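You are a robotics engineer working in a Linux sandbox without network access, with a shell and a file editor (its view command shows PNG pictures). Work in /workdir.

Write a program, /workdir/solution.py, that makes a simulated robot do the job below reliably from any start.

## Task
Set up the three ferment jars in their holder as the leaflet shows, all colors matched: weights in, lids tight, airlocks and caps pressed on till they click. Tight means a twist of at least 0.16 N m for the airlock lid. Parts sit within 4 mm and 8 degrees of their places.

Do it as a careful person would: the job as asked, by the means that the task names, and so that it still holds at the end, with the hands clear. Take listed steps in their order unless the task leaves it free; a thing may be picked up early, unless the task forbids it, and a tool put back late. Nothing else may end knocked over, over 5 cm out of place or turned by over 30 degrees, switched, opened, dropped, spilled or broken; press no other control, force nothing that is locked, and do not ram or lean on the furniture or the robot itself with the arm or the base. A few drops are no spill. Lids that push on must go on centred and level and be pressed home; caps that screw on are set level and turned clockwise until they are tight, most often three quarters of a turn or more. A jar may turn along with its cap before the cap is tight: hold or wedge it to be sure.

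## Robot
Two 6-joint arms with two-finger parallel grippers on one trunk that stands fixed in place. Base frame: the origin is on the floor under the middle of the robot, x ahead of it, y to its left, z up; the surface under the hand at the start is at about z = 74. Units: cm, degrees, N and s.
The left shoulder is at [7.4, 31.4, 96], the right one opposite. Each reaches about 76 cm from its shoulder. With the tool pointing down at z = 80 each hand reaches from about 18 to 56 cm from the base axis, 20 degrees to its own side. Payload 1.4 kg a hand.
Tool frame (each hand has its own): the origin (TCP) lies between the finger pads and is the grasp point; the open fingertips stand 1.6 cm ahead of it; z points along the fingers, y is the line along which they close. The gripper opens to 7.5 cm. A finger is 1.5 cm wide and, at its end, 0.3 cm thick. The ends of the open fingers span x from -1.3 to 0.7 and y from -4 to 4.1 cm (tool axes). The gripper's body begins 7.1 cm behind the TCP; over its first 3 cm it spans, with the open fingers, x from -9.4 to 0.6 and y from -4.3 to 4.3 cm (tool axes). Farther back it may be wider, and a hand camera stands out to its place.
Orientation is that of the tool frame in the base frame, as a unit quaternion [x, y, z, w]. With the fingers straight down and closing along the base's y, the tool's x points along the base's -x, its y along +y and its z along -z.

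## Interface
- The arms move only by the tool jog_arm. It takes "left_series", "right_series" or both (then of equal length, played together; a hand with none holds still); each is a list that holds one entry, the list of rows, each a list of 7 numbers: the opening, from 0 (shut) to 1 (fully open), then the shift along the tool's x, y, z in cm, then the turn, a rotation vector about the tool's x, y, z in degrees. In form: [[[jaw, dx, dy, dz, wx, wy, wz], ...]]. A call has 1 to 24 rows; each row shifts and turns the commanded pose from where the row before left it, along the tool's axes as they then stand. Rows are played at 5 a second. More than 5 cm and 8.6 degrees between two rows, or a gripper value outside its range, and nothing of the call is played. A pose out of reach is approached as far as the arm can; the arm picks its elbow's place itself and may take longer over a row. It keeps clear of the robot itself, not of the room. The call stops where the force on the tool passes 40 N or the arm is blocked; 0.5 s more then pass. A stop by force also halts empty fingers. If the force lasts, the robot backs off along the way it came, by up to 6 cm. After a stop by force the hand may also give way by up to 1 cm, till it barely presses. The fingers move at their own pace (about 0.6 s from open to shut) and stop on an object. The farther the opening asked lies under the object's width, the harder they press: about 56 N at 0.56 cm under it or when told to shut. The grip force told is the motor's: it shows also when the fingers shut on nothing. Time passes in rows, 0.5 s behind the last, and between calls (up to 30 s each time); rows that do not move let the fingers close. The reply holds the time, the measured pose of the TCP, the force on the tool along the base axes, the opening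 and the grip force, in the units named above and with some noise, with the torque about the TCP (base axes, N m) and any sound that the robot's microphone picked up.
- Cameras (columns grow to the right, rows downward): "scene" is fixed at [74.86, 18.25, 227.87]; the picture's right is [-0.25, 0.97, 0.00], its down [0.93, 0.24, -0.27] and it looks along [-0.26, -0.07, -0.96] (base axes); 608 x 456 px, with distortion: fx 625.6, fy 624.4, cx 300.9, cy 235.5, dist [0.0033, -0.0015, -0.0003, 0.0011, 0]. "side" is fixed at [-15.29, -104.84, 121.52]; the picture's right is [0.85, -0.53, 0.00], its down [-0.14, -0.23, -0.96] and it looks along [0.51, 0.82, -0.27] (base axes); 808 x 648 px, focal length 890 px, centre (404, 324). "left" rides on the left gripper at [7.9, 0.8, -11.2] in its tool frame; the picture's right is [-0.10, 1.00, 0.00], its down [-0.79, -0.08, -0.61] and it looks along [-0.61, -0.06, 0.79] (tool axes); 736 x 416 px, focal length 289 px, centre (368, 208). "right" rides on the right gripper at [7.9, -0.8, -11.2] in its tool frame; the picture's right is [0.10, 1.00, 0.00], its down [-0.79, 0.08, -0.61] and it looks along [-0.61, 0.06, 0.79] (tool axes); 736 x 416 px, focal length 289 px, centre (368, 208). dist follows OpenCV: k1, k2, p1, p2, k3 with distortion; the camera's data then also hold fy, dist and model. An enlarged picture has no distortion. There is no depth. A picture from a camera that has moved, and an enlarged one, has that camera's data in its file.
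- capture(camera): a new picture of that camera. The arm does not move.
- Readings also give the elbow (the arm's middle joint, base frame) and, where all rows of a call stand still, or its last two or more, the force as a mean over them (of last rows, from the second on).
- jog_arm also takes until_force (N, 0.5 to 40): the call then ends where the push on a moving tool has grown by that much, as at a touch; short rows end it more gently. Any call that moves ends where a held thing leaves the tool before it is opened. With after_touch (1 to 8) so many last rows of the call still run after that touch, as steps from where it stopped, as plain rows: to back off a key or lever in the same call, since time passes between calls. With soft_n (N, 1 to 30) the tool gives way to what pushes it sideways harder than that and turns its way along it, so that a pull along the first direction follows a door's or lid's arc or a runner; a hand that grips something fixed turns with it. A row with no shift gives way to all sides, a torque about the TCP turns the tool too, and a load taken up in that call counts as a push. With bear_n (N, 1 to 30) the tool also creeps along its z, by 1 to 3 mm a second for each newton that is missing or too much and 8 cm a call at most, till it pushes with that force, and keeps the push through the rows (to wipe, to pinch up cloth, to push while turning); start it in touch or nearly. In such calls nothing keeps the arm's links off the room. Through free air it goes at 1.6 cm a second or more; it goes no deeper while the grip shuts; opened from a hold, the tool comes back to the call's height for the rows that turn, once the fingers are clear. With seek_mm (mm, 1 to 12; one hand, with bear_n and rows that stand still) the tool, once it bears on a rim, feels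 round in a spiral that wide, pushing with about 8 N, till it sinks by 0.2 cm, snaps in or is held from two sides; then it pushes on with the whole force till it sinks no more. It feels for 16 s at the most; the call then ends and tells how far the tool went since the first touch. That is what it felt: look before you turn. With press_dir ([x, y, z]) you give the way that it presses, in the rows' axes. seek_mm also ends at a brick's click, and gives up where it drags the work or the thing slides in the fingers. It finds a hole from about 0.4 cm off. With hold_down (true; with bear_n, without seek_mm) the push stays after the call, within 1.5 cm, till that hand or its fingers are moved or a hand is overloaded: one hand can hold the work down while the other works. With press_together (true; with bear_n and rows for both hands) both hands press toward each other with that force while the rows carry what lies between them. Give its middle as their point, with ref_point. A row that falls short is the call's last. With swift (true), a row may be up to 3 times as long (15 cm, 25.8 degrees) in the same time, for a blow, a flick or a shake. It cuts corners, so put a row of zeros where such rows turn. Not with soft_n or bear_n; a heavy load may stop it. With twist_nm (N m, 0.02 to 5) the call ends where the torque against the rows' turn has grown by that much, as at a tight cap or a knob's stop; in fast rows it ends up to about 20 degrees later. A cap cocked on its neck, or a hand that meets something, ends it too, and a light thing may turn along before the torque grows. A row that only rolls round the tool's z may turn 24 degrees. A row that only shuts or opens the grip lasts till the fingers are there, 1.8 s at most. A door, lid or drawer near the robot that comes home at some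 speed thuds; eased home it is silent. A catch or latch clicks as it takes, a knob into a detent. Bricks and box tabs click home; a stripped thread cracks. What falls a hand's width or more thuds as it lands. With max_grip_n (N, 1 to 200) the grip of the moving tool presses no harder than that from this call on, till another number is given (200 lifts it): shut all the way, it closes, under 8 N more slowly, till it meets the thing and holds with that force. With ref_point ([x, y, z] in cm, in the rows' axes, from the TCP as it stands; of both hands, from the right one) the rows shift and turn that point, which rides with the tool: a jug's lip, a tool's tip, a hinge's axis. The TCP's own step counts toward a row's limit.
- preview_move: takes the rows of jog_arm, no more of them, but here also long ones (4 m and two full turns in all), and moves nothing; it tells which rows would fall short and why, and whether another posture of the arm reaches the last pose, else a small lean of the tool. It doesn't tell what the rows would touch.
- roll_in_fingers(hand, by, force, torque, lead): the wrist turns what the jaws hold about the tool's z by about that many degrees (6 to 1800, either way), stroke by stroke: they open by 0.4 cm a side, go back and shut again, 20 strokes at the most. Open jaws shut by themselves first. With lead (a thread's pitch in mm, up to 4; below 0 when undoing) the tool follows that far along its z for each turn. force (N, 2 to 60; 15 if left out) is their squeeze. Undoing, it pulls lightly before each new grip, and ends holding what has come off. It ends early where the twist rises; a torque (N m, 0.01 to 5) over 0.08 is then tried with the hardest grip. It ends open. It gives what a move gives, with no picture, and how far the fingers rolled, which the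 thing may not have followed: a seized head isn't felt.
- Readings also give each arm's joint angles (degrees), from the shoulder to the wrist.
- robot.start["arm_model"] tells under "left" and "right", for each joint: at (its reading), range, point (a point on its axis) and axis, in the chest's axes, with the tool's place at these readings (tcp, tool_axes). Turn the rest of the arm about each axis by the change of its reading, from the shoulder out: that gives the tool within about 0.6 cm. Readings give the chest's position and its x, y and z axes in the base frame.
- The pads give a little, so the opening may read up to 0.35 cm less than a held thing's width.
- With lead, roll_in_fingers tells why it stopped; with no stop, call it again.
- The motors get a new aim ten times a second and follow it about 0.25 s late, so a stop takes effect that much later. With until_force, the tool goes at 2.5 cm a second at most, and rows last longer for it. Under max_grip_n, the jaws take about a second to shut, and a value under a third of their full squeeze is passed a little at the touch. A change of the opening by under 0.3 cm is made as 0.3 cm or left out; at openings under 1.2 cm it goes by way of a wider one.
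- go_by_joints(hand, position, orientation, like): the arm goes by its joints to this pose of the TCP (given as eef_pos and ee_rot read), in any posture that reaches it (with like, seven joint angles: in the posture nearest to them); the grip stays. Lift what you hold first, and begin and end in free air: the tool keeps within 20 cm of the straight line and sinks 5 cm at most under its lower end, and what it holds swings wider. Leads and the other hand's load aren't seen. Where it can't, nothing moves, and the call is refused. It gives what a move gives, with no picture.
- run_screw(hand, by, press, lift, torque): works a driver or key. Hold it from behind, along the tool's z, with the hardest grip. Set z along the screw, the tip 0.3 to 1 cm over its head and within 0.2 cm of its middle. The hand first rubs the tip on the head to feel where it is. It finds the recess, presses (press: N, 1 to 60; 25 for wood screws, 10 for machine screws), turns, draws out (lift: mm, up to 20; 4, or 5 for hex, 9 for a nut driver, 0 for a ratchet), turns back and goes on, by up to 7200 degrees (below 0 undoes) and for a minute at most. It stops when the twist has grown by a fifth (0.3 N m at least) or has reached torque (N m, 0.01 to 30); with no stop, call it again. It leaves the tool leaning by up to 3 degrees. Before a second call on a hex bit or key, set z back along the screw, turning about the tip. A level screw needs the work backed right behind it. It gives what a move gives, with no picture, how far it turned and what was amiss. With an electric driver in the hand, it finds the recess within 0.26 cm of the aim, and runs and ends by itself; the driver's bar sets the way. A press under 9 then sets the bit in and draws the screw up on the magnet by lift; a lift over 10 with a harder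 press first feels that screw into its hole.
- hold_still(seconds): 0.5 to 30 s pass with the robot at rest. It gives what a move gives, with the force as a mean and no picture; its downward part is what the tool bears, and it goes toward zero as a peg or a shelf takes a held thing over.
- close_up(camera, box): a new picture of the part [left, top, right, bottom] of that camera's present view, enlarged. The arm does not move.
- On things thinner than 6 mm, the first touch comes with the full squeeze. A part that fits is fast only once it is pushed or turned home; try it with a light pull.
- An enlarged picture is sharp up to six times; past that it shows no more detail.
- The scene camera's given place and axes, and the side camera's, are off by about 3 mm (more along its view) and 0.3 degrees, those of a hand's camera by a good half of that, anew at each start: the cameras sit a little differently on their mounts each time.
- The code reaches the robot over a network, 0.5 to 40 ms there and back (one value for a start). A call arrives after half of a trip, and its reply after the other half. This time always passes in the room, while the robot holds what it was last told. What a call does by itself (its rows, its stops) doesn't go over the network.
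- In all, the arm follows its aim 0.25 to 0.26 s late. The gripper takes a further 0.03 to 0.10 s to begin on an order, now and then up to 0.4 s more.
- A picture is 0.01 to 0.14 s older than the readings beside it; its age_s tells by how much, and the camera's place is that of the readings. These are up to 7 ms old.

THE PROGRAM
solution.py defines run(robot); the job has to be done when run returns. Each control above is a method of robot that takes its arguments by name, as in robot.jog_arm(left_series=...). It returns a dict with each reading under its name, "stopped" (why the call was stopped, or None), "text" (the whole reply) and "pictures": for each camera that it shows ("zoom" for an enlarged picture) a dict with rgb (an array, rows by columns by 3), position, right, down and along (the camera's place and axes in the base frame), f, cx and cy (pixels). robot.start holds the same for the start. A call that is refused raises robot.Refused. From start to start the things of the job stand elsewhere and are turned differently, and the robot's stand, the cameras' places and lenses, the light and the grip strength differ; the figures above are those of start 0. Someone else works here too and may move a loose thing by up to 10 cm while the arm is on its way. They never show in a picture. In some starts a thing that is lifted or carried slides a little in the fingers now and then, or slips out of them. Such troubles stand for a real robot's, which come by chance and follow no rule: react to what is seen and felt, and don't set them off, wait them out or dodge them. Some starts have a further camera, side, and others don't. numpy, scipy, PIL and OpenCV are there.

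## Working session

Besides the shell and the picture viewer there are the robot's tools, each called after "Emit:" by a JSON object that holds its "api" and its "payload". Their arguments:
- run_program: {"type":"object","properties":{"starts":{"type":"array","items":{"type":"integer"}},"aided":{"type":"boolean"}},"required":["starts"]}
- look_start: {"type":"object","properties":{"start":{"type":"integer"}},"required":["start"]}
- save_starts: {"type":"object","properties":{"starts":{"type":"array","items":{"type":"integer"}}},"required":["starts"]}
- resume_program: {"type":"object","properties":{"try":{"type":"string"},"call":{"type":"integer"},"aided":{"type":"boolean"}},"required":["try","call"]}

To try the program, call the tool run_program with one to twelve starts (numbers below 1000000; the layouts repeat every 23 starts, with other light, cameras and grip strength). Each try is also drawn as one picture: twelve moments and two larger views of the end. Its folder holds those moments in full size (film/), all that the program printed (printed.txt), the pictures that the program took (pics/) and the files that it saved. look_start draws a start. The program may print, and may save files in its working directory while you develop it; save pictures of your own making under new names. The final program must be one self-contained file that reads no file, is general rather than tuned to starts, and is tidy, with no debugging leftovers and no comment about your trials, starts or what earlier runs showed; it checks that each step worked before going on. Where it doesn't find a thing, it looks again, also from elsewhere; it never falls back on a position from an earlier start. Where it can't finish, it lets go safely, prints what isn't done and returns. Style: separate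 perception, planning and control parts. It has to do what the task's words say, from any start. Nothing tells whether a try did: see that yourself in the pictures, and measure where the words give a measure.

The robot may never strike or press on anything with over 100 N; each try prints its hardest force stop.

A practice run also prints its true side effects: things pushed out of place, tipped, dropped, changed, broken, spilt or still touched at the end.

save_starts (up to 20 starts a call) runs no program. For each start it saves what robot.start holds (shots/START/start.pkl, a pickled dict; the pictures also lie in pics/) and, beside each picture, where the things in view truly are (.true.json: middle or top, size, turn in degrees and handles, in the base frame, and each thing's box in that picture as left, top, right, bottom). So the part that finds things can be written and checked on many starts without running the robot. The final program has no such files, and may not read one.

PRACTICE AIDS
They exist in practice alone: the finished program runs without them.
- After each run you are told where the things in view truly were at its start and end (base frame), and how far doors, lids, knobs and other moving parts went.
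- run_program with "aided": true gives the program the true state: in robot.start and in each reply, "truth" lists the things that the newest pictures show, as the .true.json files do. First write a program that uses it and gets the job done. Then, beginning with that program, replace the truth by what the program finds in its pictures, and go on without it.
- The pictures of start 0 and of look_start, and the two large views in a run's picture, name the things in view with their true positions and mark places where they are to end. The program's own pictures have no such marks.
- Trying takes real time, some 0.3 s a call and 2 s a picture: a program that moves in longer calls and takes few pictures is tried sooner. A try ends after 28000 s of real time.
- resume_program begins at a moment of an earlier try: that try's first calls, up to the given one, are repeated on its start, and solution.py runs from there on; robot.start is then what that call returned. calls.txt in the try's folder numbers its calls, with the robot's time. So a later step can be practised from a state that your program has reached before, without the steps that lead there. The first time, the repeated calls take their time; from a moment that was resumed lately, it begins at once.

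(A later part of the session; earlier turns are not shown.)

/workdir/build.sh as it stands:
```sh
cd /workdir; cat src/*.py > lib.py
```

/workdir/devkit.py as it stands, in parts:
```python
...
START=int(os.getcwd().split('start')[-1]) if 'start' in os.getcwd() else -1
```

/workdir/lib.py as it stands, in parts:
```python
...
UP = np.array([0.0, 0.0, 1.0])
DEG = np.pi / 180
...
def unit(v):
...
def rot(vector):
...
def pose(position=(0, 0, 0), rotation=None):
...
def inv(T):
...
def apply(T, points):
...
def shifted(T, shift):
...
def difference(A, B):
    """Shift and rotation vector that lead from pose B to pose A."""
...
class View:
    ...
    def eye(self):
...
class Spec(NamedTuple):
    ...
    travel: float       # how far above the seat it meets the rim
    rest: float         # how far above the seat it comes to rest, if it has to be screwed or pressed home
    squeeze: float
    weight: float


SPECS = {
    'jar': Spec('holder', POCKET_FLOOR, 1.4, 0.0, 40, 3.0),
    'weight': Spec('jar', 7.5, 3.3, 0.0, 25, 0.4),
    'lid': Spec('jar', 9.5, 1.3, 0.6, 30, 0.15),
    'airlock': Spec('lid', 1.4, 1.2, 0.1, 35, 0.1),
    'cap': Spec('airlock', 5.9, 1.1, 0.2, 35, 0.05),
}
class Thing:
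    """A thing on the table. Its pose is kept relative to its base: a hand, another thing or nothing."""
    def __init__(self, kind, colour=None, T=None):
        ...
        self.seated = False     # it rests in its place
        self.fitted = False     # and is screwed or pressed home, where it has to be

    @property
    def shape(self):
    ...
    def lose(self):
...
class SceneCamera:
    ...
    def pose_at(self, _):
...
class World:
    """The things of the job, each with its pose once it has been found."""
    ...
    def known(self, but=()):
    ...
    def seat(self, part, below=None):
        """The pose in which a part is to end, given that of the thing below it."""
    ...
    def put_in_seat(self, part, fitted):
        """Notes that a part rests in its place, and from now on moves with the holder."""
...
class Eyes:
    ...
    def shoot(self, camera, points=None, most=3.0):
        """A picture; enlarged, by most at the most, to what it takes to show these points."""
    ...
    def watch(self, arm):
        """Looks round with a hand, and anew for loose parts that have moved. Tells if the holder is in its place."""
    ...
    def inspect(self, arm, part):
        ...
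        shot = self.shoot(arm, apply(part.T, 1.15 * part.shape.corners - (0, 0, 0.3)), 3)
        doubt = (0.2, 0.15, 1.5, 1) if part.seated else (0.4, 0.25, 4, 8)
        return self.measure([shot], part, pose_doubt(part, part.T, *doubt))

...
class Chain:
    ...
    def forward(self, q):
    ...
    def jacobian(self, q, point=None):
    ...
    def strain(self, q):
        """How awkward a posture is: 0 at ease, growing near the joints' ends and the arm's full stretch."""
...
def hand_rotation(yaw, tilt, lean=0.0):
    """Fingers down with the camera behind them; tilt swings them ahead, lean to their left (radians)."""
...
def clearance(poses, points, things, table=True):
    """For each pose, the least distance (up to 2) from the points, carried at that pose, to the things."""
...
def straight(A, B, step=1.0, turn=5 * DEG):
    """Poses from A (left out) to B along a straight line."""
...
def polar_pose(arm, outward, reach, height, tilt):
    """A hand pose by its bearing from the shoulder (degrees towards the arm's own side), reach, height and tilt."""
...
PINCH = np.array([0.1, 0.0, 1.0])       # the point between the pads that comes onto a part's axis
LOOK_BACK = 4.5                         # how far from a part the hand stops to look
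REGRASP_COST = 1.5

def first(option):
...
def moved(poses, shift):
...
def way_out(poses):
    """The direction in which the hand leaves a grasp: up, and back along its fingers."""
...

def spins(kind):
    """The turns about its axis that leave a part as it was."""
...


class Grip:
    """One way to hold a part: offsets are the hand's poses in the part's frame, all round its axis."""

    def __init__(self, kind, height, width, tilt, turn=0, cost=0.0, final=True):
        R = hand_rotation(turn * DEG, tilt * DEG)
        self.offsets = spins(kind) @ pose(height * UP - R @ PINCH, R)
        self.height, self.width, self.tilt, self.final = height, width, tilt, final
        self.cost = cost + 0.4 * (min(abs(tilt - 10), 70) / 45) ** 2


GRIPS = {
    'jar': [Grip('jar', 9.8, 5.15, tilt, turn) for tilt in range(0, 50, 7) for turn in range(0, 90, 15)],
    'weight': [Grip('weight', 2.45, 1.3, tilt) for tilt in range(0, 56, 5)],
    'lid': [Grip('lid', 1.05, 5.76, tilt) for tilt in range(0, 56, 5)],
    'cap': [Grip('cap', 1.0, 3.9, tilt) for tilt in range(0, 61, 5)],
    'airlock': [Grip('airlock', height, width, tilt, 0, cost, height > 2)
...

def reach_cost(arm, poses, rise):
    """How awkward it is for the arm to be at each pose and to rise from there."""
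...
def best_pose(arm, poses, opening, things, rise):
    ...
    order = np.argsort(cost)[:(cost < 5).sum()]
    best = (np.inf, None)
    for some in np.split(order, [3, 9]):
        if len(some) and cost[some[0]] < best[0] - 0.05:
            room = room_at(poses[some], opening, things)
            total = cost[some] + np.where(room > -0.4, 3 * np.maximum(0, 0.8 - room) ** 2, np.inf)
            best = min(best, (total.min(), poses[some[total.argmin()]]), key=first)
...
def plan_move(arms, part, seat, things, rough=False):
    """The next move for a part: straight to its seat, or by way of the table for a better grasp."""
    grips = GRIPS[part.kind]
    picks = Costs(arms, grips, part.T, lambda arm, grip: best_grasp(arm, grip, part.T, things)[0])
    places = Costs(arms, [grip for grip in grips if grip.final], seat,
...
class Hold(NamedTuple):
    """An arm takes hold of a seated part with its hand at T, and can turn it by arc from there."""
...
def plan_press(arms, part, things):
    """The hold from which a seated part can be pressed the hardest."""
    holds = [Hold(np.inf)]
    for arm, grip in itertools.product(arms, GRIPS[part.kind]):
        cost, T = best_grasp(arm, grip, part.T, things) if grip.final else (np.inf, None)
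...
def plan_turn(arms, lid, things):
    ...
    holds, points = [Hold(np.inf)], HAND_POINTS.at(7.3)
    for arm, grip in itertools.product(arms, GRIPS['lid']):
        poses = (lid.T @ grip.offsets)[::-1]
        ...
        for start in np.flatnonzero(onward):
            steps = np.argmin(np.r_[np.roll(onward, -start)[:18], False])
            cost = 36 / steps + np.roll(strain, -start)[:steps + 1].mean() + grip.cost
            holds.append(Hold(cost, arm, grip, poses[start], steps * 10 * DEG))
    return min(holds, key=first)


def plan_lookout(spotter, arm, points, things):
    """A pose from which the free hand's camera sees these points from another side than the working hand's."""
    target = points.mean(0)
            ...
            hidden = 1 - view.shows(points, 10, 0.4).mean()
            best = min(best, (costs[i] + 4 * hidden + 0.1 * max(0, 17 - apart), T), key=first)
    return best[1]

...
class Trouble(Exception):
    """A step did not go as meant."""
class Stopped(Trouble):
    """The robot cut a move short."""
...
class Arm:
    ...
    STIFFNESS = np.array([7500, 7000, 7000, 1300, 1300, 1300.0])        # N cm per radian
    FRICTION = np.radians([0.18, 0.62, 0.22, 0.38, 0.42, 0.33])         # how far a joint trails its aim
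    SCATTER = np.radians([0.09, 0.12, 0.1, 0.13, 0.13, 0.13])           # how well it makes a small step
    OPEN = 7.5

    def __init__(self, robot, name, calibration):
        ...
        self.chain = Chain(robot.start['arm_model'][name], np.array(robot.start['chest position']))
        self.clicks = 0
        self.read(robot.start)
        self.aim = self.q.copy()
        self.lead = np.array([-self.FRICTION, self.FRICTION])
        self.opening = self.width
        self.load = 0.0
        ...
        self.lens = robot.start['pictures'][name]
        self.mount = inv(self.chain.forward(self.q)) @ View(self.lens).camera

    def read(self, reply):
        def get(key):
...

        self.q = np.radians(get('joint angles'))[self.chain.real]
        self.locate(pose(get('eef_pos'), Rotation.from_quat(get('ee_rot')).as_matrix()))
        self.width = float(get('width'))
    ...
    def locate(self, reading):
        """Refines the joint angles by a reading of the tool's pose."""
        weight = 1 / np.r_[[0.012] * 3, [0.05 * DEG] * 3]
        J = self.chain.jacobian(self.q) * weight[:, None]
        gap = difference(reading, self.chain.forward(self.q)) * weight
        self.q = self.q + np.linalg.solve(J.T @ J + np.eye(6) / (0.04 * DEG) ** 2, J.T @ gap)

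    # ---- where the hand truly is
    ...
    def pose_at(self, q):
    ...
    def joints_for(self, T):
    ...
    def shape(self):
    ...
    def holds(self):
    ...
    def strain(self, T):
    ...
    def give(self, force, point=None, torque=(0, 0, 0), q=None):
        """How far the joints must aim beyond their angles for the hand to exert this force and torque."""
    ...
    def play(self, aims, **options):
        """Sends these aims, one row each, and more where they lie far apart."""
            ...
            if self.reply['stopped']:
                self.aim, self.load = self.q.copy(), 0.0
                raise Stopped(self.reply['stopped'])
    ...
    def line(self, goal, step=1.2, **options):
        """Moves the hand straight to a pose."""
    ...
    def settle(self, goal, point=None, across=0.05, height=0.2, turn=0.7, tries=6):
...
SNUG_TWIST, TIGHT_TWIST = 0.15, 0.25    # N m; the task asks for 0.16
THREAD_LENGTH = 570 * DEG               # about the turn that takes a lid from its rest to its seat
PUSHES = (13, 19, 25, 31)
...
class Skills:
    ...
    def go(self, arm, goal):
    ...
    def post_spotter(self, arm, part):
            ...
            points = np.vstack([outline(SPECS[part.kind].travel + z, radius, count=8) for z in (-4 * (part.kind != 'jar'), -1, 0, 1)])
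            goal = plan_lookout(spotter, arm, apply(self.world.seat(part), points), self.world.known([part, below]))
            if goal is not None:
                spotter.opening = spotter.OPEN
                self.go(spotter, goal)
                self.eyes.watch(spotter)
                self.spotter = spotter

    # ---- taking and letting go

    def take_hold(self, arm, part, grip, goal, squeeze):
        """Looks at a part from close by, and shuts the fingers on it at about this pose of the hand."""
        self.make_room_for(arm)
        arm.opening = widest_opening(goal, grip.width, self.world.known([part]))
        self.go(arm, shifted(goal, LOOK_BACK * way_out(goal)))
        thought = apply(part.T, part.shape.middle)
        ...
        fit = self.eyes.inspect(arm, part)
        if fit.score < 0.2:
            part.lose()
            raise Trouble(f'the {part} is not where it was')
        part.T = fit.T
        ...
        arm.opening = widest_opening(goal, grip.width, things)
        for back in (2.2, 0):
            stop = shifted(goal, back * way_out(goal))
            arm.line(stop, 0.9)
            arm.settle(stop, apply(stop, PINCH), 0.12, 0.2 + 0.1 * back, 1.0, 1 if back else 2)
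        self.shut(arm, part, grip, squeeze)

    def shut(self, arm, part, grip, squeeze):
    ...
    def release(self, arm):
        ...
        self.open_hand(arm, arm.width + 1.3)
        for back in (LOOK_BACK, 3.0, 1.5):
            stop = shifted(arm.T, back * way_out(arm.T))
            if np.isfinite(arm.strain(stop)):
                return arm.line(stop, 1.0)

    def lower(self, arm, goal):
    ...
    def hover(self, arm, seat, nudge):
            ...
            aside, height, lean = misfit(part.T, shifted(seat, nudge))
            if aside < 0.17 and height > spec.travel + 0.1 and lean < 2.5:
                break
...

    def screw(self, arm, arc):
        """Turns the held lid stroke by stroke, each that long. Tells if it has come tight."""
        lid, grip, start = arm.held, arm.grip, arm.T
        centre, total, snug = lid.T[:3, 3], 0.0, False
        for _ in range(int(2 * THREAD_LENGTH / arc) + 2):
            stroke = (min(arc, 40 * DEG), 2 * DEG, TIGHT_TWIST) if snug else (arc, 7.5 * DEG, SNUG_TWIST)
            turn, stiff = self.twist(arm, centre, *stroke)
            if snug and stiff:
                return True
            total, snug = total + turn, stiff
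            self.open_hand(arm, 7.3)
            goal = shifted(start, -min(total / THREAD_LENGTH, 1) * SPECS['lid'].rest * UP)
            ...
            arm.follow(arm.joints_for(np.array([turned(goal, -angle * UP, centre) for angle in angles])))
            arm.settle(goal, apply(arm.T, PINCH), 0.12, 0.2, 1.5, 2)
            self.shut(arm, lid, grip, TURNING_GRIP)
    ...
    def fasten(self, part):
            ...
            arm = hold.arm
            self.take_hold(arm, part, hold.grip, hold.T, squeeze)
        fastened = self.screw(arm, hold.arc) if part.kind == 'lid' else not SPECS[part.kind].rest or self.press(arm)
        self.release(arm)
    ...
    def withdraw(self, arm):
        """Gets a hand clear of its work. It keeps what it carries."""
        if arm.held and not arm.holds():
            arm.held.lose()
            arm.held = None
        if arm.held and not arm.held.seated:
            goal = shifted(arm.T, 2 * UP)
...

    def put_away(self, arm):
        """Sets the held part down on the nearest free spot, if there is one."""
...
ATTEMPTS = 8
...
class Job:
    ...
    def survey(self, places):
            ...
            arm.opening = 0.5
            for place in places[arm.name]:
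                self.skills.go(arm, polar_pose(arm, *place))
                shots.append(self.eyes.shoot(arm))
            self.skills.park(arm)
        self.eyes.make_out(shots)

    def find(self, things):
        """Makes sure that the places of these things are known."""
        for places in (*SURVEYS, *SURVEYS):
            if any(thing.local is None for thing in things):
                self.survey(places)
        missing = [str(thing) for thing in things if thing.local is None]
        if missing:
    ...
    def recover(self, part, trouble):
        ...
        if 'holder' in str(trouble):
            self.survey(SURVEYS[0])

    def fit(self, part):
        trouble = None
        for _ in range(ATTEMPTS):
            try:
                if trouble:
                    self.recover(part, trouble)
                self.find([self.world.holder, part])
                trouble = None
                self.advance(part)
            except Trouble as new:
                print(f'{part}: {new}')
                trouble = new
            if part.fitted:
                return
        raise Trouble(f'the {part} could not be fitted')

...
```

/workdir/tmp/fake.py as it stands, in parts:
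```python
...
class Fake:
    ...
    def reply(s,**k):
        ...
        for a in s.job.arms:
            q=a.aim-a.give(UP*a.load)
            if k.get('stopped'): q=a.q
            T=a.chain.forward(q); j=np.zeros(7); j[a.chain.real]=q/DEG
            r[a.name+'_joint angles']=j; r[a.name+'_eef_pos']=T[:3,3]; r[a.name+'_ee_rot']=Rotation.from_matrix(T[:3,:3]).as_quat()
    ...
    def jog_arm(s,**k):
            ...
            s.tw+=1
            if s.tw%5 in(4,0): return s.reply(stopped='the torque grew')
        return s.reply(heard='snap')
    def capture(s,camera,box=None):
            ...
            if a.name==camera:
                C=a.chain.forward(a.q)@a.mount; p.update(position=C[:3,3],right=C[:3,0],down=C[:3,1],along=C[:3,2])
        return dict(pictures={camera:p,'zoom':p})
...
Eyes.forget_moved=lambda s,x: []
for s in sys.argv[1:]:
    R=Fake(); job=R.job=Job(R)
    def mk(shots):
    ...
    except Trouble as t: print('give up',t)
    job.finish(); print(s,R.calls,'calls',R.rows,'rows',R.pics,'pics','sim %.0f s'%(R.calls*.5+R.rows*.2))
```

```bash
cd /workdir; cp -r src tmp/src_v2; python - <<'E'
import re
def sub(path,old,new,count=1):
    s=open(path).read(); assert s.count(old)>=1,(path,old); assert count!=1 or s.count(old)==1,(path,old,s.count(old)); open(path,'w').write(s.replace(old,new))
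g='src/g_control.py'
sub(g,"FRICTION = np.radians([0.18, 0.62,","FRICTION = np.radians([0.32, 0.62,")
sub(g,"    OPEN = 7.5\n","    PLAY = np.radians([0.14, 0, 0, 0, 0, 0])                            # how far it may be from its motor's angle\n    OPEN = 7.5\n")
sub(g,"""        self.clicks = 0
        self.read(robot.start)
        self.aim = self.q.copy()
""","""        self.clicks = 0
        self.q = np.radians(robot.start[f'{name}_joint angles'])[self.chain.real]
        self.read(robot.start)
        self.aim = self.motors
""")
sub(g,"self.mount = inv(self.chain.forward(self.q))","self.mount = inv(self.chain.forward(self.motors))")
sub(g,"        self.q = np.radians(get('joint angles'))[self.chain.real]\n","        self.motors = np.radians(get('joint angles'))[self.chain.real]\n")
sub(g,'''        """Refines the joint angles by a reading of the tool's pose."""''','''        """Refines the motors' angles by a reading of the tool's pose. The joints follow where their play ends."""''')
sub(g,"""        J = self.chain.jacobian(self.q) * weight[:, None]
        gap = difference(reading, self.chain.forward(self.q)) * weight
        self.q = self.q + np.linalg.solve(J.T @ J + np.eye(6) / (0.04 * DEG) ** 2, J.T @ gap)
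""","""        J = self.chain.jacobian(self.motors) * weight[:, None]
        gap = difference(reading, self.chain.forward(self.motors)) * weight
        self.motors = self.motors + np.linalg.solve(J.T @ J + np.eye(6) / (0.04 * DEG) ** 2, J.T @ gap)
        self.q = np.clip(self.q, self.motors - self.PLAY, self.motors + self.PLAY)
""")
sub(g,"self.aim, self.load = self.q.copy(), 0.0","self.aim, self.load = self.motors, 0.0")

e='src/e_model.py'
sub(e,"""    rest: float         # how far above the seat it comes to rest, if it has to be screwed or pressed home
""","""    rest: float         # how far above the seat it comes to rest, if it has to be screwed or pressed home
    leeway: float       # how far off centre it may meet the rim
""")
sub(e,"1.4, 0.0, 40, 3.0","1.4, 0.0, 0.17, 40, 3.0"); sub(e,"3.3, 0.0, 25","3.3, 0.0, 0.22, 25"); sub(e,"1.3, 0.6, 30","1.3, 0.6, 0.14, 30")
sub(e,"1.2, 0.1, 35","1.2, 0.1, 0.14, 35"); sub(e,"1.1, 0.2, 35","1.1, 0.2, 0.1, 35")
sub(e,"""        self.fitted = False     # and is screwed or pressed home, where it has to be
""","""        self.fitted = False     # and is screwed or pressed home, where it has to be
        self.tried = set()      # the grips that have been used on it
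""")
sub(e,"doubt = (0.2, 0.15, 1.5, 1) if part.seated","doubt = (0.2, 0.25, 1.5, 1) if part.seated")

t='src/f_tasks.py'
sub(t,"LOOK_BACK = 4.5                         # how far from a part the hand stops to look\n","")
sub(t,'''def spins(kind):''','''def standoff(arm, T):
    """The pose from which the hand looks at what it grasps at T: as far back as it gets with ease."""
    backs = np.array([4.5, 3.5, 2.5, 1.5, 0.8])
    poses = np.array([shifted(T, back * way_out(T)) for back in backs])
    return poses[np.argmin(arm.strain(poses) - backs)]


def spins(kind):''')
sub(t,"""turn=0, cost=0.0, final=True):
        R = hand_rotation(turn * DEG, tilt * DEG)
        self.offsets = spins(kind) @ pose(height * UP - R @ PINCH, R)
""","""turn=0, cost=0.0, final=True, deeper=0.0):
        R = hand_rotation(turn * DEG, tilt * DEG)
        self.offsets = spins(kind) @ pose(height * UP - R @ (PINCH - deeper * UP), R)
""")
sub(t,'''def reach_cost(arm''','''TURNING_GRIPS = [Grip('lid', 0.85, 5.76, tilt, deeper=0.3) for tilt in range(0, 66, 5)]


def untried(part, grips):
    return [grip for grip in grips if grip not in part.tried] or grips


def reach_cost(arm''')
sub(t,"}\n\n\nTURNING_GRIPS","}\nTURNING_GRIPS")
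sub(t,"    grips = GRIPS[part.kind]\n","    grips = untried(part, GRIPS[part.kind])\n")
sub(t,"itertools.product(arms, GRIPS[part.kind]):","itertools.product(arms, untried(part, GRIPS[part.kind])):")
sub(t,"itertools.product(arms, GRIPS['lid']):","itertools.product(arms, untried(lid, TURNING_GRIPS)):")
sub(t,"""            steps = np.argmin(np.r_[np.roll(onward, -start)[:18], False])
            cost = 36 / steps + np.roll(strain, -start)[:steps + 1].mean() + grip.cost
            holds.append(Hold(cost, arm, grip, poses[start], steps * 10 * DEG))
""","""            for steps in range(1, np.argmin(np.r_[np.roll(onward, -start)[:18], False]) + 1):
                cost = 30 / steps + strain[start] + np.roll(strain, -start)[:steps + 1].max() / 2 + grip.cost
                holds.append(Hold(cost, arm, grip, poses[start], steps * 10 * DEG))
""")
sub(t,"def plan_lookout(spotter","def plan_lookouts(spotter")
sub(t,'''"""A pose from which the free hand's camera sees these points from another side than the working hand's."""''','''"""Poses from which the free hand sees these points from another side than the working hand, the best first."""''')
sub(t,"""    best = (np.inf, None)
    for i in np.argsort(costs)[:120]:
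        if costs[i] >= min(best[0], 5):
            break
""","""    best = []
    for i in np.argsort(costs)[:120]:
        if costs[i] >= min(best[-1][0] if len(best) == 4 else 5, 5):
            break
""")
sub(t,"""            best = min(best, (costs[i] + 4 * hidden + 0.1 * max(0, 17 - apart), T), key=first)
    return best[1]""","""            best = sorted(best + [(costs[i] + 4 * hidden + 0.1 * max(0, 17 - apart), T)], key=first)[:4]
    return [T for _, T in best]""")

h='src/h_skills.py'
sub(h,"""            goal = plan_lookout(spotter, arm, apply(self.world.seat(part), points), self.world.known([part, below]))
            if goal is not None:
                spotter.opening = spotter.OPEN
                self.go(spotter, goal)
                self.eyes.watch(spotter)
                self.spotter = spotter
""","""            spotter.opening = spotter.OPEN
            for goal in plan_lookouts(spotter, arm, apply(self.world.seat(part), points), self.world.known([part, below])):
                with contextlib.suppress(Trouble):
                    self.go(spotter, goal)
                    self.eyes.watch(spotter)
                    self.spotter = spotter
                    return
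""")
sub(h,'''and shuts the fingers on it at about this pose of the hand."""
        self.make_room_for(arm)
''','''and shuts the fingers on it near this pose of the hand. Gives that pose."""
        part.tried.add(grip)
        self.make_room_for(arm)
''')
sub(h,"self.go(arm, shifted(goal, LOOK_BACK * way_out(goal)))","self.go(arm, standoff(arm, goal))")
sub(h,"        if fit.score < 0.2:\n            part.lose()\n            raise Trouble(f'the {part} is not where","        if fit.score < 0.33:\n            part.lose()\n            raise Trouble(f'the {part} is not where")
sub(h,"""        for back in (2.2, 0):
            stop = shifted(goal, back * way_out(goal))
            arm.line(stop, 0.9)
            arm.settle(stop, apply(stop, PINCH), 0.12, 0.2 + 0.1 * back, 1.0, 1 if back else 2)
        self.shut(arm, part, grip, squeeze)
""","""        for back in (min(2.2, (arm.T[:3, 3] - goal[:3, 3]) @ way_out(goal)), 0):
            stop = shifted(goal, back * way_out(goal))
            arm.line(stop, 0.9)
            arm.settle(stop, apply(stop, PINCH), 0.15, 0.2 + 0.1 * back, 1.0, 1 if back else 3)
        self.shut(arm, part, grip, squeeze)
        return goal
""")
sub(h,"""        for back in (LOOK_BACK, 3.0, 1.5):
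            stop = shifted(arm.T, back * way_out(arm.T))
            if np.isfinite(arm.strain(stop)):
                return arm.line(stop, 1.0)
""","""        arm.line(standoff(arm, arm.T), 1.0)
""")
sub(h,"if aside < 0.17 and height","if aside < spec.leeway and height")
sub(h,'''    def screw(self, arm, arc):
        """Turns the held lid stroke by stroke, each that long. Tells if it has come tight."""
        lid, grip, start = arm.held, arm.grip, arm.T
        centre, total, snug = lid.T[:3, 3], 0.0, False
        for _ in range(int(2 * THREAD_LENGTH / arc) + 2):
            stroke = (min(arc, 40 * DEG), 2 * DEG, TIGHT_TWIST) if snug else (arc, 7.5 * DEG, SNUG_TWIST)
            turn, stiff = self.twist(arm, centre, *stroke)
            if snug and stiff:
                return True
            total, snug = total + turn, stiff
''','''    def screw(self, arm, start, arc):
        """Turns the held lid stroke by stroke, each that long from the hand's pose start. Tells if it came tight.

        Once the twist has grown, slow and harder strokes test it; the more of them, the earlier that was.
        """
        lid, grip = arm.held, arm.grip
        centre, total, stalls = lid.T[:3, 3], 0.0, 0
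        for _ in range(int(2 * THREAD_LENGTH / arc) + 6):
            stroke = (min(arc, 40 * DEG), 2 * DEG, TIGHT_TWIST) if stalls else (arc, 7.5 * DEG, SNUG_TWIST)
            turn, stiff = self.twist(arm, centre, *stroke)
            total, stalls = total + turn, (stalls + 1) * stiff
            if stalls >= (2 if total > 0.9 * THREAD_LENGTH else 4) and turn < 20 * DEG:
                return True
''')
sub(h,"THREAD_LENGTH = 570 * DEG ","THREAD_LENGTH = 530 * DEG ")
sub(h,"arm.settle(goal, apply(arm.T, PINCH), 0.12, 0.2, 1.5, 2)","arm.settle(goal, apply(arm.T, PINCH), 0.2, 0.3, 2.0, 3)")
sub(h,"""            self.take_hold(arm, part, hold.grip, hold.T, squeeze)
        fastened = self.screw(arm, hold.arc) if""","""            start = self.take_hold(arm, part, hold.grip, hold.T, squeeze)
        fastened = self.screw(arm, start, hold.arc) if""")
sub(h,"""        if arm.held and not arm.holds():
            arm.held.lose()
            arm.held = None
""","""        if arm.held and arm.held.seated:
            self.world.put_in_seat(arm.held, False)
        elif arm.held and not arm.holds():
            arm.held.lose()
            arm.held = None
""")
sub(h,'''    def put_away(self''','''    def look_in_seat(self, part):
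        """Looks whether a part that has gone astray has fallen into its seat."""
        above = Thing(part.kind, T=shifted(self.world.seat(part), (SPECS[part.kind].travel + 1) * UP))
        hold = plan_press(self.arms, above, self.world.known())
        if hold.arm is not None:
            self.make_room_for(hold.arm)
            hold.arm.opening = min(hold.grip.width + 1.2, hold.arm.OPEN)
            self.go(hold.arm, standoff(hold.arm, hold.T))
            self.confirm(hold.arm, part, not SPECS[part.kind].rest)

    def put_away(self''')
j='src/i_job.py'
sub(j,"""            for place in places[arm.name]:
                self.skills.go(arm, polar_pose(arm, *place))
                shots.append(self.eyes.shoot(arm))
""","""            for place in places[arm.name]:
                with contextlib.suppress(Trouble):
                    self.skills.go(arm, polar_pose(arm, *place))
                    shots.append(self.eyes.shoot(arm))
""")
sub(j,"""        for places in (*SURVEYS, *SURVEYS):
            if any(thing.local is None for thing in things):
                self.survey(places)
""","""        for places in (*SURVEYS, SURVEYS[0]):
            if any(thing.local is None for thing in things):
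                with contextlib.suppress(Trouble):
                    self.survey(places)
""")
sub(j,"""            self.survey(SURVEYS[0])

""","""            self.survey(SURVEYS[0])
        if part.local is None and self.world.holder.local is not None:
            self.skills.look_in_seat(part)

""")
sub(j,"""        trouble = None
        for _ in range(ATTEMPTS):
            try:
                if trouble:
                    self.recover(part, trouble)
                self.find([self.world.holder, part])
                trouble = None
                self.advance(part)
            except Trouble as new:
                print(f'{part}: {new}')
                trouble = new
            if part.fitted:
                return
""","""        for _ in range(ATTEMPTS):
            self.find([self.world.holder, part])
            try:
                self.advance(part)
            except Trouble as trouble:
                print(f'{part}: {trouble}')
                with contextlib.suppress(Trouble):
                    self.recover(part, trouble)
            if part.fitted:
                return
""")
E
sh build.sh
cat > tmp/mkworlds.py <<'E'
import sys; sys.path.insert(0,'/workdir')
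from tools import *
from lib import *
for s in range(23):
    T=truth(s); w=World(); by=lambda n:[t for t in T if t['name']==n or (n=='jar' and t['name'].endswith('ferment jar'))]
    h=by('jar holder')[0]; w.holder.T=tpose(h)
    for k,n in (('jar','jar'),('weight','pickling weight'),('lid','airlock lid'),('airlock','airlock'),('cap','airlock cap')):
        if len(by(n))!=3: print(s,k,len(by(n)))
        for p,t in zip(w.parts[k],(by(n)*3)):
            p.T=tpose(t)
            if k=='airlock' and t['tilt']>40:
                R=rot(UP*t['yaw']*DEG)@rot((0,90*DEG,0)); p.T=pose(np.array(t['centre'])-R@p.shape.middle,R)
    c=np.median([p.T[:3,3] for p in w.parts['lid']],axis=0); d=np.mean([p.T[:3,3] for p in w.parts['jar']+w.parts['weight']],axis=0)
    w.trays[0].T=pose((c[0],c[1],72.5)); w.trays[1].T=pose((d[0],d[1],72.5)); w.leaflet.T=pose((c[0]+19.5,c[1]-6,74))
    pickle.dump([t.T for t in w.things],open(f'/workdir/tmp/world{s}t.pkl','wb'))
E
python tmp/mkworlds.py
python - <<'E'
s=open('/workdir/tmp/fake.py').read()
s=s.replace("q=a.aim-a.give(UP*a.load)\n","q=a.aim-a.give(UP*a.load)\n            q=q-np.clip(q-a.motors,-0.8*a.FRICTION+a.PLAY,0.8*a.FRICTION-a.PLAY)\n").replace("q=a.q\n","q=a.motors\n").replace("C=a.chain.forward(a.q)","C=a.chain.forward(a.motors)")
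s=s.replace("if s.tw%5 in(4,0)","if s.tw%8 in(5,6,7,0)")
s=s.replace("for s in sys.argv[1:]:\n","""_pr=lib.plan_route
def pr(arm,goal,points,things):
    r=_pr(arm,goal,points,things)
    if r is None:
        f=sys._getframe(2); print('  NOROUTE',arm.name,f.f_code.co_name,f.f_locals.get('part'),np.round(arm.q/DEG),np.round(arm.joints_for(goal)/DEG))
        import copy
        a=copy.copy(arm); a.robot=None; o=copy.copy(things[-1]); o.robot=None
        pickle.dump((a,goal,points,[Thing(t.kind,T=t.T) for t in things[:-1]]+[o]) if not arm.held and not o.held else None,open(f'/workdir/tmp/noroute_{s}.pkl','wb'))
    return r
lib.plan_route=pr
_pt=lib.plan_turn
def pt(*a):
    h=_pt(*a); print('  turn',h.arm.name,h.grip.tilt,round(h.arc/DEG),'J3 %.0f'%(h.arm.joints_for(h.T)[2]/DEG),end=';'); return h
lib.plan_turn=pt
import time
for s in sys.argv[1:]:
    t0=time.time()
""").replace("'sim %.0f s'%(R.calls*.5+R.rows*.2))","'sim %.0f s'%(R.calls*.5+R.rows*.2),'cpu %.0f'%(time.time()-t0),flush=True)")
open('/workdir/tmp/fake.py','w').write(s)
E
export OMP_NUM_THREADS=1 OPENBLAS_NUM_THREADS=1; (timeout 500 python tmp/fake.py 33 24 29 0t > tmp/f1.txt 2>&1 &  timeout 500 python tmp/fake.py 27 25 1t 2t > tmp/f2.txt 2>&1; wait); cat tmp/f1.txt tmp/f2.txt
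```

```text
  turn right 10 180 J3 68;  NOROUTE left post_spotter purple lid [-48.   9.  92.  78.  90.  -0.] [ 72.  10. 111.  43. 128.  66.]
  turn right 10 180 J3 88;  turn left 10 180 J3 91;  NOROUTE left take_hold green airlock [-48.   9.  92.  78.  90.  -0.] [ 71.  62.  62.  77. 112. -45.]
green airlock: the left arm has no clear route
  NOROUTE left take_hold green airlock [-48.   9.  92.  78.  90.  -0.] [ 70.  59.  66.  75. 113. -46.]
green airlock: the left arm has no clear route
All three jars are set up.
33 503 calls 2870 rows 206 pics sim 826 s cpu 57
  turn left 40 120 J3 67;  turn left 10 180 J3 77;  turn left 10 180 J3 107;All three jars are set up.
24 536 calls 2914 rows 211 pics sim 851 s cpu 50
  turn left 55 90 J3 68;  turn left 40 110 J3 63;  turn left 10 180 J3 58;  NOROUTE right post_spotter orange lid [-48.   9.  92.  78.  90.   0.] [ 64.  31.  97.  24. 133.  52.]
  NOROUTE right insert purple airlock [ 61.  55.  79.  62. 115. -55.] [ 35.  46.  67.   8.  74. -10.]
purple airlock: the right arm has no clear route
  NOROUTE right insert purple airlock [ 61.  53.  79.  65. 115. -55.] [ 35.  46.  67.   8.  74. -10.]
purple airlock: the right arm has no clear route
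  NOROUTE right insert purple airlock [ 61.  51.  78.  69. 115. -55.] [ 35.  46.  67.   8.  74. -10.]
purple airlock: the right arm has no clear route
  NOROUTE right insert purple airlock [ 61.  49.  77.  72. 115. -55.] [ 35.  46.  67.   8.  74. -10.]
purple airlock: the right arm has no clear route
  NOROUTE right insert purple airlock [ 61.  47.  75.  75. 115. -55.] [ 35.  46.  67.   8.  74. -10.]
purple airlock: the right arm has no clear route
  NOROUTE right insert purple airlock [ 61.  46.  73.  79. 115. -55.] [ 35.  46.  67.   8.  74. -10.]
purple airlock: the right arm has no clear route
  NOROUTE right insert purple airlock [ 61.  45.  70.  83. 115. -55.] [ 35.  46.  67.   8.  74. -10.]
purple airlock: the right arm has no clear route
give up the purple airlock could not be fitted
Not done: purple airlock, green cap, purple cap, orange cap.
29 476 calls 2530 rows 169 pics sim 744 s cpu 54
  NOROUTE right post_spotter orange jar [-48.   9.  92.  78.  90.   0.] [ 65.  58.  70.  16. 128.  40.]
  turn left 10 180 J3 69;  turn left 10 180 J3 94;  turn left 10 180 J3 109;All three jars are set up.
0t 503 calls 2811 rows 201 pics sim 814 s cpu 54
  turn left 55 110 J3 65;  turn left 30 150 J3 63;  turn left 10 180 J3 92;All three jars are set up.
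27 546 calls 2942 rows 211 pics sim 861 s cpu 54
  turn left 50 100 J3 68;  turn left 35 130 J3 69;  turn left 10 180 J3 76;All three jars are set up.
25 533 calls 2867 rows 206 pics sim 840 s cpu 50
  turn left 40 120 J3 67;  turn left 10 180 J3 77;  turn left 10 180 J3 106;All three jars are set up.
1t 518 calls 2842 rows 206 pics sim 827 s cpu 59
  turn left 50 100 J3 68;  turn left 35 130 J3 69;  turn left 10 180 J3 76;All three jars are set up.
2t 536 calls 2859 rows 206 pics sim 840 s cpu 55
```

```bash
cd /workdir; cat > ed.py <<'E'
def sub(path,old,new):
    path='/workdir/src/'+{'a':'a_head','b':'b_shapes','c':'c_vision','d':'d_detect','e':'e_model','p':'f_plan','t':'f_tasks','g':'g_control','h':'h_skills','j':'i_job'}[path]+'.py'
    s=open(path).read(); assert s.count(old)==1,(path,old,s.count(old)); open(path,'w').write(s.replace(old,new))
E
python - <<'E'
from ed import sub
sub('p',"""        self.limits = np.radians(model['range'])[real]
""","""        self.low, self.high = np.radians(np.clip(np.array(model['range'])[real].T, *self.USEFUL))
""")
sub('p','''    """The kinematics of one arm as its readings have it. Joint angles may come in batches."""

''','''    """The kinematics of one arm as its readings have it. Joint angles may come in batches."""

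    USEFUL = ([-180, -180, 22, -180, 25, -180], [180, 180, 165, 180, 155, 180])     # keeps clear of singular postures

''')
sub('p',"""        low = np.maximum(self.limits[:, 0], np.radians([-180, -180, 22, -180, 25, -180]))
        high = np.minimum(self.limits[:, 1], np.radians([180, 180, 165, 180, 155, 180]))
        room = np.minimum(q - low, high - q) / DEG
""","""        room = np.minimum(q - self.low, self.high - q) / DEG
""")
sub('p',"""        for _ in range(16):
            short = ~np.isfinite(arm.chain.strain(arm.joints_for(path)))
            path[short, :3, 3] -= 0.7 * unit((path[short, :3, 3] - arm.chain.points[0]) * (1, 1, 0))
        if short[1:].any():
            continue
""","""        joints = within_reach(arm, path)
        path = arm.pose_at(joints)
""")
sub('p',"best = max(best, (spare, arm.joints_for(path[int(short[0]):])), key=lambda pair: pair[0])","best = max(best, (spare, joints), key=lambda pair: pair[0])")
sub('p','''def plan_route(''','''def within_reach(arm, poses):
    """Joint angles for these poses; those out of reach are drawn in, or tilted where the wrist's range ends."""
    poses = poses.copy()
    while (short := ~((joints := arm.joints_for(poses))[:, 2] > arm.chain.low[2])).any():
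        poses[short, :3, 3] -= 0.7 * unit((poses[short, :3, 3] - arm.chain.points[0]) * (1, 1, 0))
    return np.clip(joints, arm.chain.low + 1.5 * DEG, arm.chain.high - 1.5 * DEG)


def plan_route(''')
sub('g',"""        if free:
            miss = np.clip(""","""        if free and np.abs(path[-1] - self.q).max() > 6 * DEG:
            self.play([self.q])
            self.aim, self.load = self.motors, 0.0
            raise Stopped(f'the {self.name} arm was held up')
        if free:
            miss = np.clip(""")
E
sh build.sh; python - <<'E'
import sys; sys.path.insert(0,'/workdir')
from lib import *
import pickle
class R: start=pickle.load(open('/workdir/shots/0/start.pkl','rb'))
job=Job(R); a=job.arms[0]
print(a.chain.points, a.chain.wrist, a.chain.tool[:3,3])
for z in (95,100,104,108,112):
  print(z,[np.round(a.joints_for(polar_pose(a,0,r,z,0))[1:4]/DEG).tolist() for r in (10,20,30,40)])
E
```

```text
[[  5.99        30.          91.91      ]
 [  7.9912242   29.99869534  96.        ]
 [  7.98507207  29.99574015 122.4016146 ]
 [  1.98502653  29.9976504  146.90141153]
 [  1.98217599  30.         154.31494128]
 [  1.98217599  30.         154.31494128]] [  1.98217599  30.         154.31494128] [  6.38019921  13.36420082 154.30781301]
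95 [[-29.0, 133.0, 76.0], [-6.0, 117.0, 69.0], [16.0, 93.0, 71.0], [41.0, 55.0, 83.0]]
100 [[-28.0, 121.0, 87.0], [-6.0, 106.0, 80.0], [16.0, 82.0, 82.0], [47.0, 34.0, 99.0]]
104 [[-26.0, 110.0, 95.0], [-5.0, 95.0, 89.0], [18.0, 70.0, 92.0], [nan, nan, nan]]
108 [[-22.0, 99.0, 104.0], [-2.0, 83.0, 99.0], [22.0, 54.0, 104.0], [nan, nan, nan]]
112 [[-18.0, 85.0, 112.0], [3.0, 68.0, 109.0], [35.0, 21.0, 123.0], [nan, nan, nan]]
```

```bash
cd /workdir; python - <<'E'
from ed import sub
sub('p',"""    while (short := ~((joints := arm.joints_for(poses))[:, 2] > arm.chain.low[2])).any():
        poses""","""    for _ in range(60):
        joints = arm.joints_for(poses)
        short = ~(joints[:, 2] > arm.chain.low[2])
        if not short.any():
            break
        poses""")
E
sh build.sh
cat > exp_one.py <<'E'
from exp_full import *
def work(self):
    for kind in ('jar','lid','airlock','cap'):
        p=self.world.parts[kind][START%3]; self.find([self.world.holder,p]); self.fit(p)
Job.work=work
E
cat > solution.py <<'E'
import sys; sys.path.insert(0,'/workdir')
from exp_one import run
E
export OMP_NUM_THREADS=1 OPENBLAS_NUM_THREADS=1; (timeout 500 python tmp/fake.py 33 0t > tmp/f1.txt 2>&1 &  timeout 500 python tmp/fake.py 29 3t > tmp/f2.txt 2>&1; wait); cat tmp/f1.txt tmp/f2.txt; free -m
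```

```text
  turn right 10 180 J3 68;  NOROUTE left park None [ 72.  10. 111.  43. 128.  66.] [-48.   9.  92.  78.  90.  -0.]
green lid: the left arm has no clear route
  NOROUTE left park None [ 72.  10. 111.  43. 128.  66.] [-48.   9.  92.  78.  90.  -0.]
green lid: the left arm has no clear route
  NOROUTE left park None [ 72.  10. 111.  43. 128.  66.] [-48.   9.  92.  78.  90.  -0.]
green lid: the left arm has no clear route
  NOROUTE left park None [ 72.  10. 111.  43. 128.  66.] [-48.   9.  92.  78.  90.  -0.]
green lid: the left arm has no clear route
  NOROUTE left park None [ 72.  10. 111.  43. 128.  66.] [-48.   9.  92.  78.  90.  -0.]
green lid: the left arm has no clear route
  NOROUTE left park None [ 72.  10. 111.  43. 128.  66.] [-48.   9.  92.  78.  90.  -0.]
green lid: the left arm has no clear route
  NOROUTE left park None [ 72.  10. 111.  43. 128.  66.] [-48.   9.  92.  78.  90.  -0.]
green lid: the left arm has no clear route
  NOROUTE left park None [ 72.  10. 111.  43. 128.  66.] [-48.   9.  92.  78.  90.  -0.]
green lid: the left arm has no clear route
give up the green lid could not be fitted
  NOROUTE left park None [ 72.  10. 111.  43. 128.  66.] [-48.   9.  92.  78.  90.  -0.]
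Not done: green lid, orange lid, green airlock, purple airlock, orange airlock, green cap, purple cap, orange cap.
33 213 calls 1213 rows 91 pics sim 349 s cpu 20
  turn left 10 180 J3 69;  turn left 10 180 J3 94;  turn left 10 180 J3 109;All three jars are set up.
0t 503 calls 2838 rows 201 pics sim 819 s cpu 56
  turn left 55 90 J3 68;  turn left 40 110 J3 63;  turn left 10 180 J3 58;All three jars are set up.
29 556 calls 2931 rows 216 pics sim 864 s cpu 61
  turn left 25 160 J3 63;  turn left 10 180 J3 83;  turn left 10 180 J3 99;All three jars are set up.
3t 507 calls 2857 rows 201 pics sim 825 s cpu 63
               total        used        free      shared  buff/cache   available
Mem:            3984         357        3550          13         298        3627
Swap:              0           0           0
```

```bash
cd /workdir; cat > tmp/t2.py <<'E'
import sys,pickle; sys.path.insert(0,'/workdir')
from lib import *
np.set_printoptions(precision=1,suppress=True,linewidth=200)
arm,goal,points,things=pickle.load(open(f'/workdir/tmp/noroute_{sys.argv[1]}.pkl','rb'))
print(arm.T[:3,3],apply(arm.T,arm.mount[:3,3]),things[-1].T[:3,3])
start,end=arm.T,arm.joints_for(goal)
across=arm.pose_at(np.linspace(arm.q,end,25))
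print('allowed',clearance(np.array([start,goal]),points,things))
for h in (0,98,104):
    raised=across.copy(); raised[:,2,3]=np.maximum(raised[:,2,3],h)
    path=np.concatenate([straight(start, raised[0], 1.5), raised[1:], straight(raised[-1], goal, 1.5)]); path=arm.pose_at(within_reach(arm,path))
    print(h,clearance(path,points,[]).min(),[(t.kind if hasattr(t,'kind') else 'arm',round(c,1)) for t in things if (c:=clearance(path,points,[t]).min())<1.6])
    print(path[:14,:3,3].T)
E
python tmp/t2.py 33
```

```text
[23.7 -1.  91.5] [10.4 -0.2 95.2] [40.8 -0.5 90. ]
allowed [2. 2.]
0 2.0 [('arm', np.float64(-1.6))]
[[23.7 25.8 27.8 29.6 31.3 32.7 33.9 34.9 35.7 36.3 36.7 36.9 36.9 36.7]
 [-1.   0.8  2.8  4.8  7.   9.3 11.7 14.2 16.7 19.2 21.7 24.2 26.7 29.2]
 [91.5 91.7 91.8 92.  92.2 92.4 92.6 92.9 93.2 93.4 93.7 94.1 94.4 94.7]]
98 2.0 [('arm', np.float64(-1.9))]
[[23.7 23.7 23.7 23.7 23.7 25.8 27.8 29.6 31.3 32.7 33.9 34.9 35.7 36.3]
 [-1.  -1.  -1.  -1.  -1.   0.8  2.8  4.8  7.   9.3 11.7 14.2 16.7 19.2]
 [92.8 94.1 95.4 96.7 98.  98.  98.  98.  98.  98.  98.  98.  98.  98. ]]
104 2.0 [('arm', np.float64(-0.6))]
[[ 23.7  23.7  23.7  23.7  23.7  23.7  23.7  23.7  23.7  25.8  27.8  29.6  31.3  32.7]
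 [ -1.   -1.   -1.   -1.   -1.   -1.   -1.   -1.   -1.    0.8   2.8   4.8   7.    9.3]
 [ 92.9  94.3  95.7  97.1  98.5  99.8 101.2 102.6 104.  104.  104.  104.  104.  104. ]]
```

```bash
cd /workdir; python - <<'E'
from ed import sub
sub('p','''"""Joint angles that lead up, across and down to the goal, as low as is clear of the things."""''','''"""Joint angles that lead up, across and down to the goal: as low, and as little drawn in, as is clear."""''')
sub('p',"""    for height in np.r_[0, np.arange(min(start[2, 3], goal[2, 3]) + 1.5, 108, 1.5)]:
        raised = across.copy()
        raised[:, 2, 3] = np.maximum(raised[:, 2, 3], height)
        path = np.concatenate([straight(start, raised[0], 1.5), raised[1:], straight(raised[-1], goal, 1.5)])
        joints = within_reach(arm, path)
""","""    heights = np.r_[0, np.arange(min(start[2, 3], goal[2, 3]) + 1.5, 108, 1.5)]
    radial = (across[:, :3, 3] - arm.chain.points[0]) * (1, 1, 0)
    for reach, height in [(99, height) for height in heights] + list(itertools.product((34, 26, 18), heights[::2])):
        raised = moved(across, np.maximum(0, height - across[:, 2:3, 3]) * UP)
        drawn = moved(raised, np.minimum(0, reach - np.linalg.norm(radial, axis=1))[:, None] * unit(radial))
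        joints = within_reach(arm, np.concatenate([straight(start, raised[0], 1.5), straight(raised[0], drawn[0], 1.5), drawn[1:],
                                                   straight(drawn[-1], raised[-1], 1.5), straight(raised[-1], goal, 1.5)]))
""")
sub('t',"""def moved(poses, shift):
    poses = poses.copy()
    poses[..., :3, 3] += shift
    return poses


""","")
sub('t',"""def first(option):
    return option[0]


""","")
sub('a',"""def turned(T""","""def moved(poses, shifts):
    poses = poses.copy()
    poses[..., :3, 3] += shifts
    return poses


def turned(T""")
sub('a',"""DEG = np.pi / 180
""","""DEG = np.pi / 180


def first(option):
    return option[0]
""")
sub('p',"key=lambda pair: pair[0]","key=first")
sub('j',"""        if isinstance(trouble, BadHold) and part.base in self.arms:
            self.skills.put_away(part.base)
""","""        if isinstance(trouble, BadHold) and part.base in self.arms:
            self.skills.put_away(part.base)
        if isinstance(trouble, NoRoute):
            self.skills.park_free_hands()
""")
sub('j',"""        for arm in self.arms:
            with contextlib.suppress(Trouble):
                self.skills.park(arm)
        undone""","""        self.skills.park_free_hands()
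        undone""")
sub('j',"""        self.skills.spotter = None
        for arm in free:
            self.skills.park(arm)
""","""        self.skills.park_free_hands()
""")
sub('h',"""    def make_room_for(""","""    def park_free_hands(self):
        self.spotter = None
        for arm in self.arms * 2:
            with contextlib.suppress(Trouble):
                if not arm.held:
                    self.park(arm)

    def make_room_for(""")
sub('h',"raise Trouble(f'the {arm.name} arm has no clear route')","raise NoRoute(f'the {arm.name} arm has no clear route')")
sub('g','''class BadHold(''','''class NoRoute(Trouble):
    """Something is in an arm's way."""


class BadHold(''')
E
sh build.sh; export OMP_NUM_THREADS=1 OPENBLAS_NUM_THREADS=1; (timeout 500 python tmp/fake.py 33 4t > tmp/f1.txt 2>&1 &  timeout 500 python tmp/fake.py 5t 6t > tmp/f2.txt 2>&1; wait); cat tmp/f1.txt tmp/f2.txt
```

```text
  turn right 10 180 J3 68;  turn right 10 180 J3 88;  turn left 10 180 J3 91;All three jars are set up.
33 503 calls 2872 rows 206 pics sim 826 s cpu 80
  turn left 55 110 J3 64;  turn left 30 150 J3 62;  turn left 10 180 J3 91;All three jars are set up.
4t 524 calls 2858 rows 206 pics sim 834 s cpu 58
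  turn left 15 180 J3 62;  turn left 10 180 J3 77;  turn left 10 180 J3 82;All three jars are set up.
5t 504 calls 2871 rows 201 pics sim 826 s cpu 76
  turn left 55 90 J3 68;  turn left 40 110 J3 64;  turn left 10 180 J3 59;All three jars are set up.
6t 542 calls 2875 rows 211 pics sim 846 s cpu 51
```

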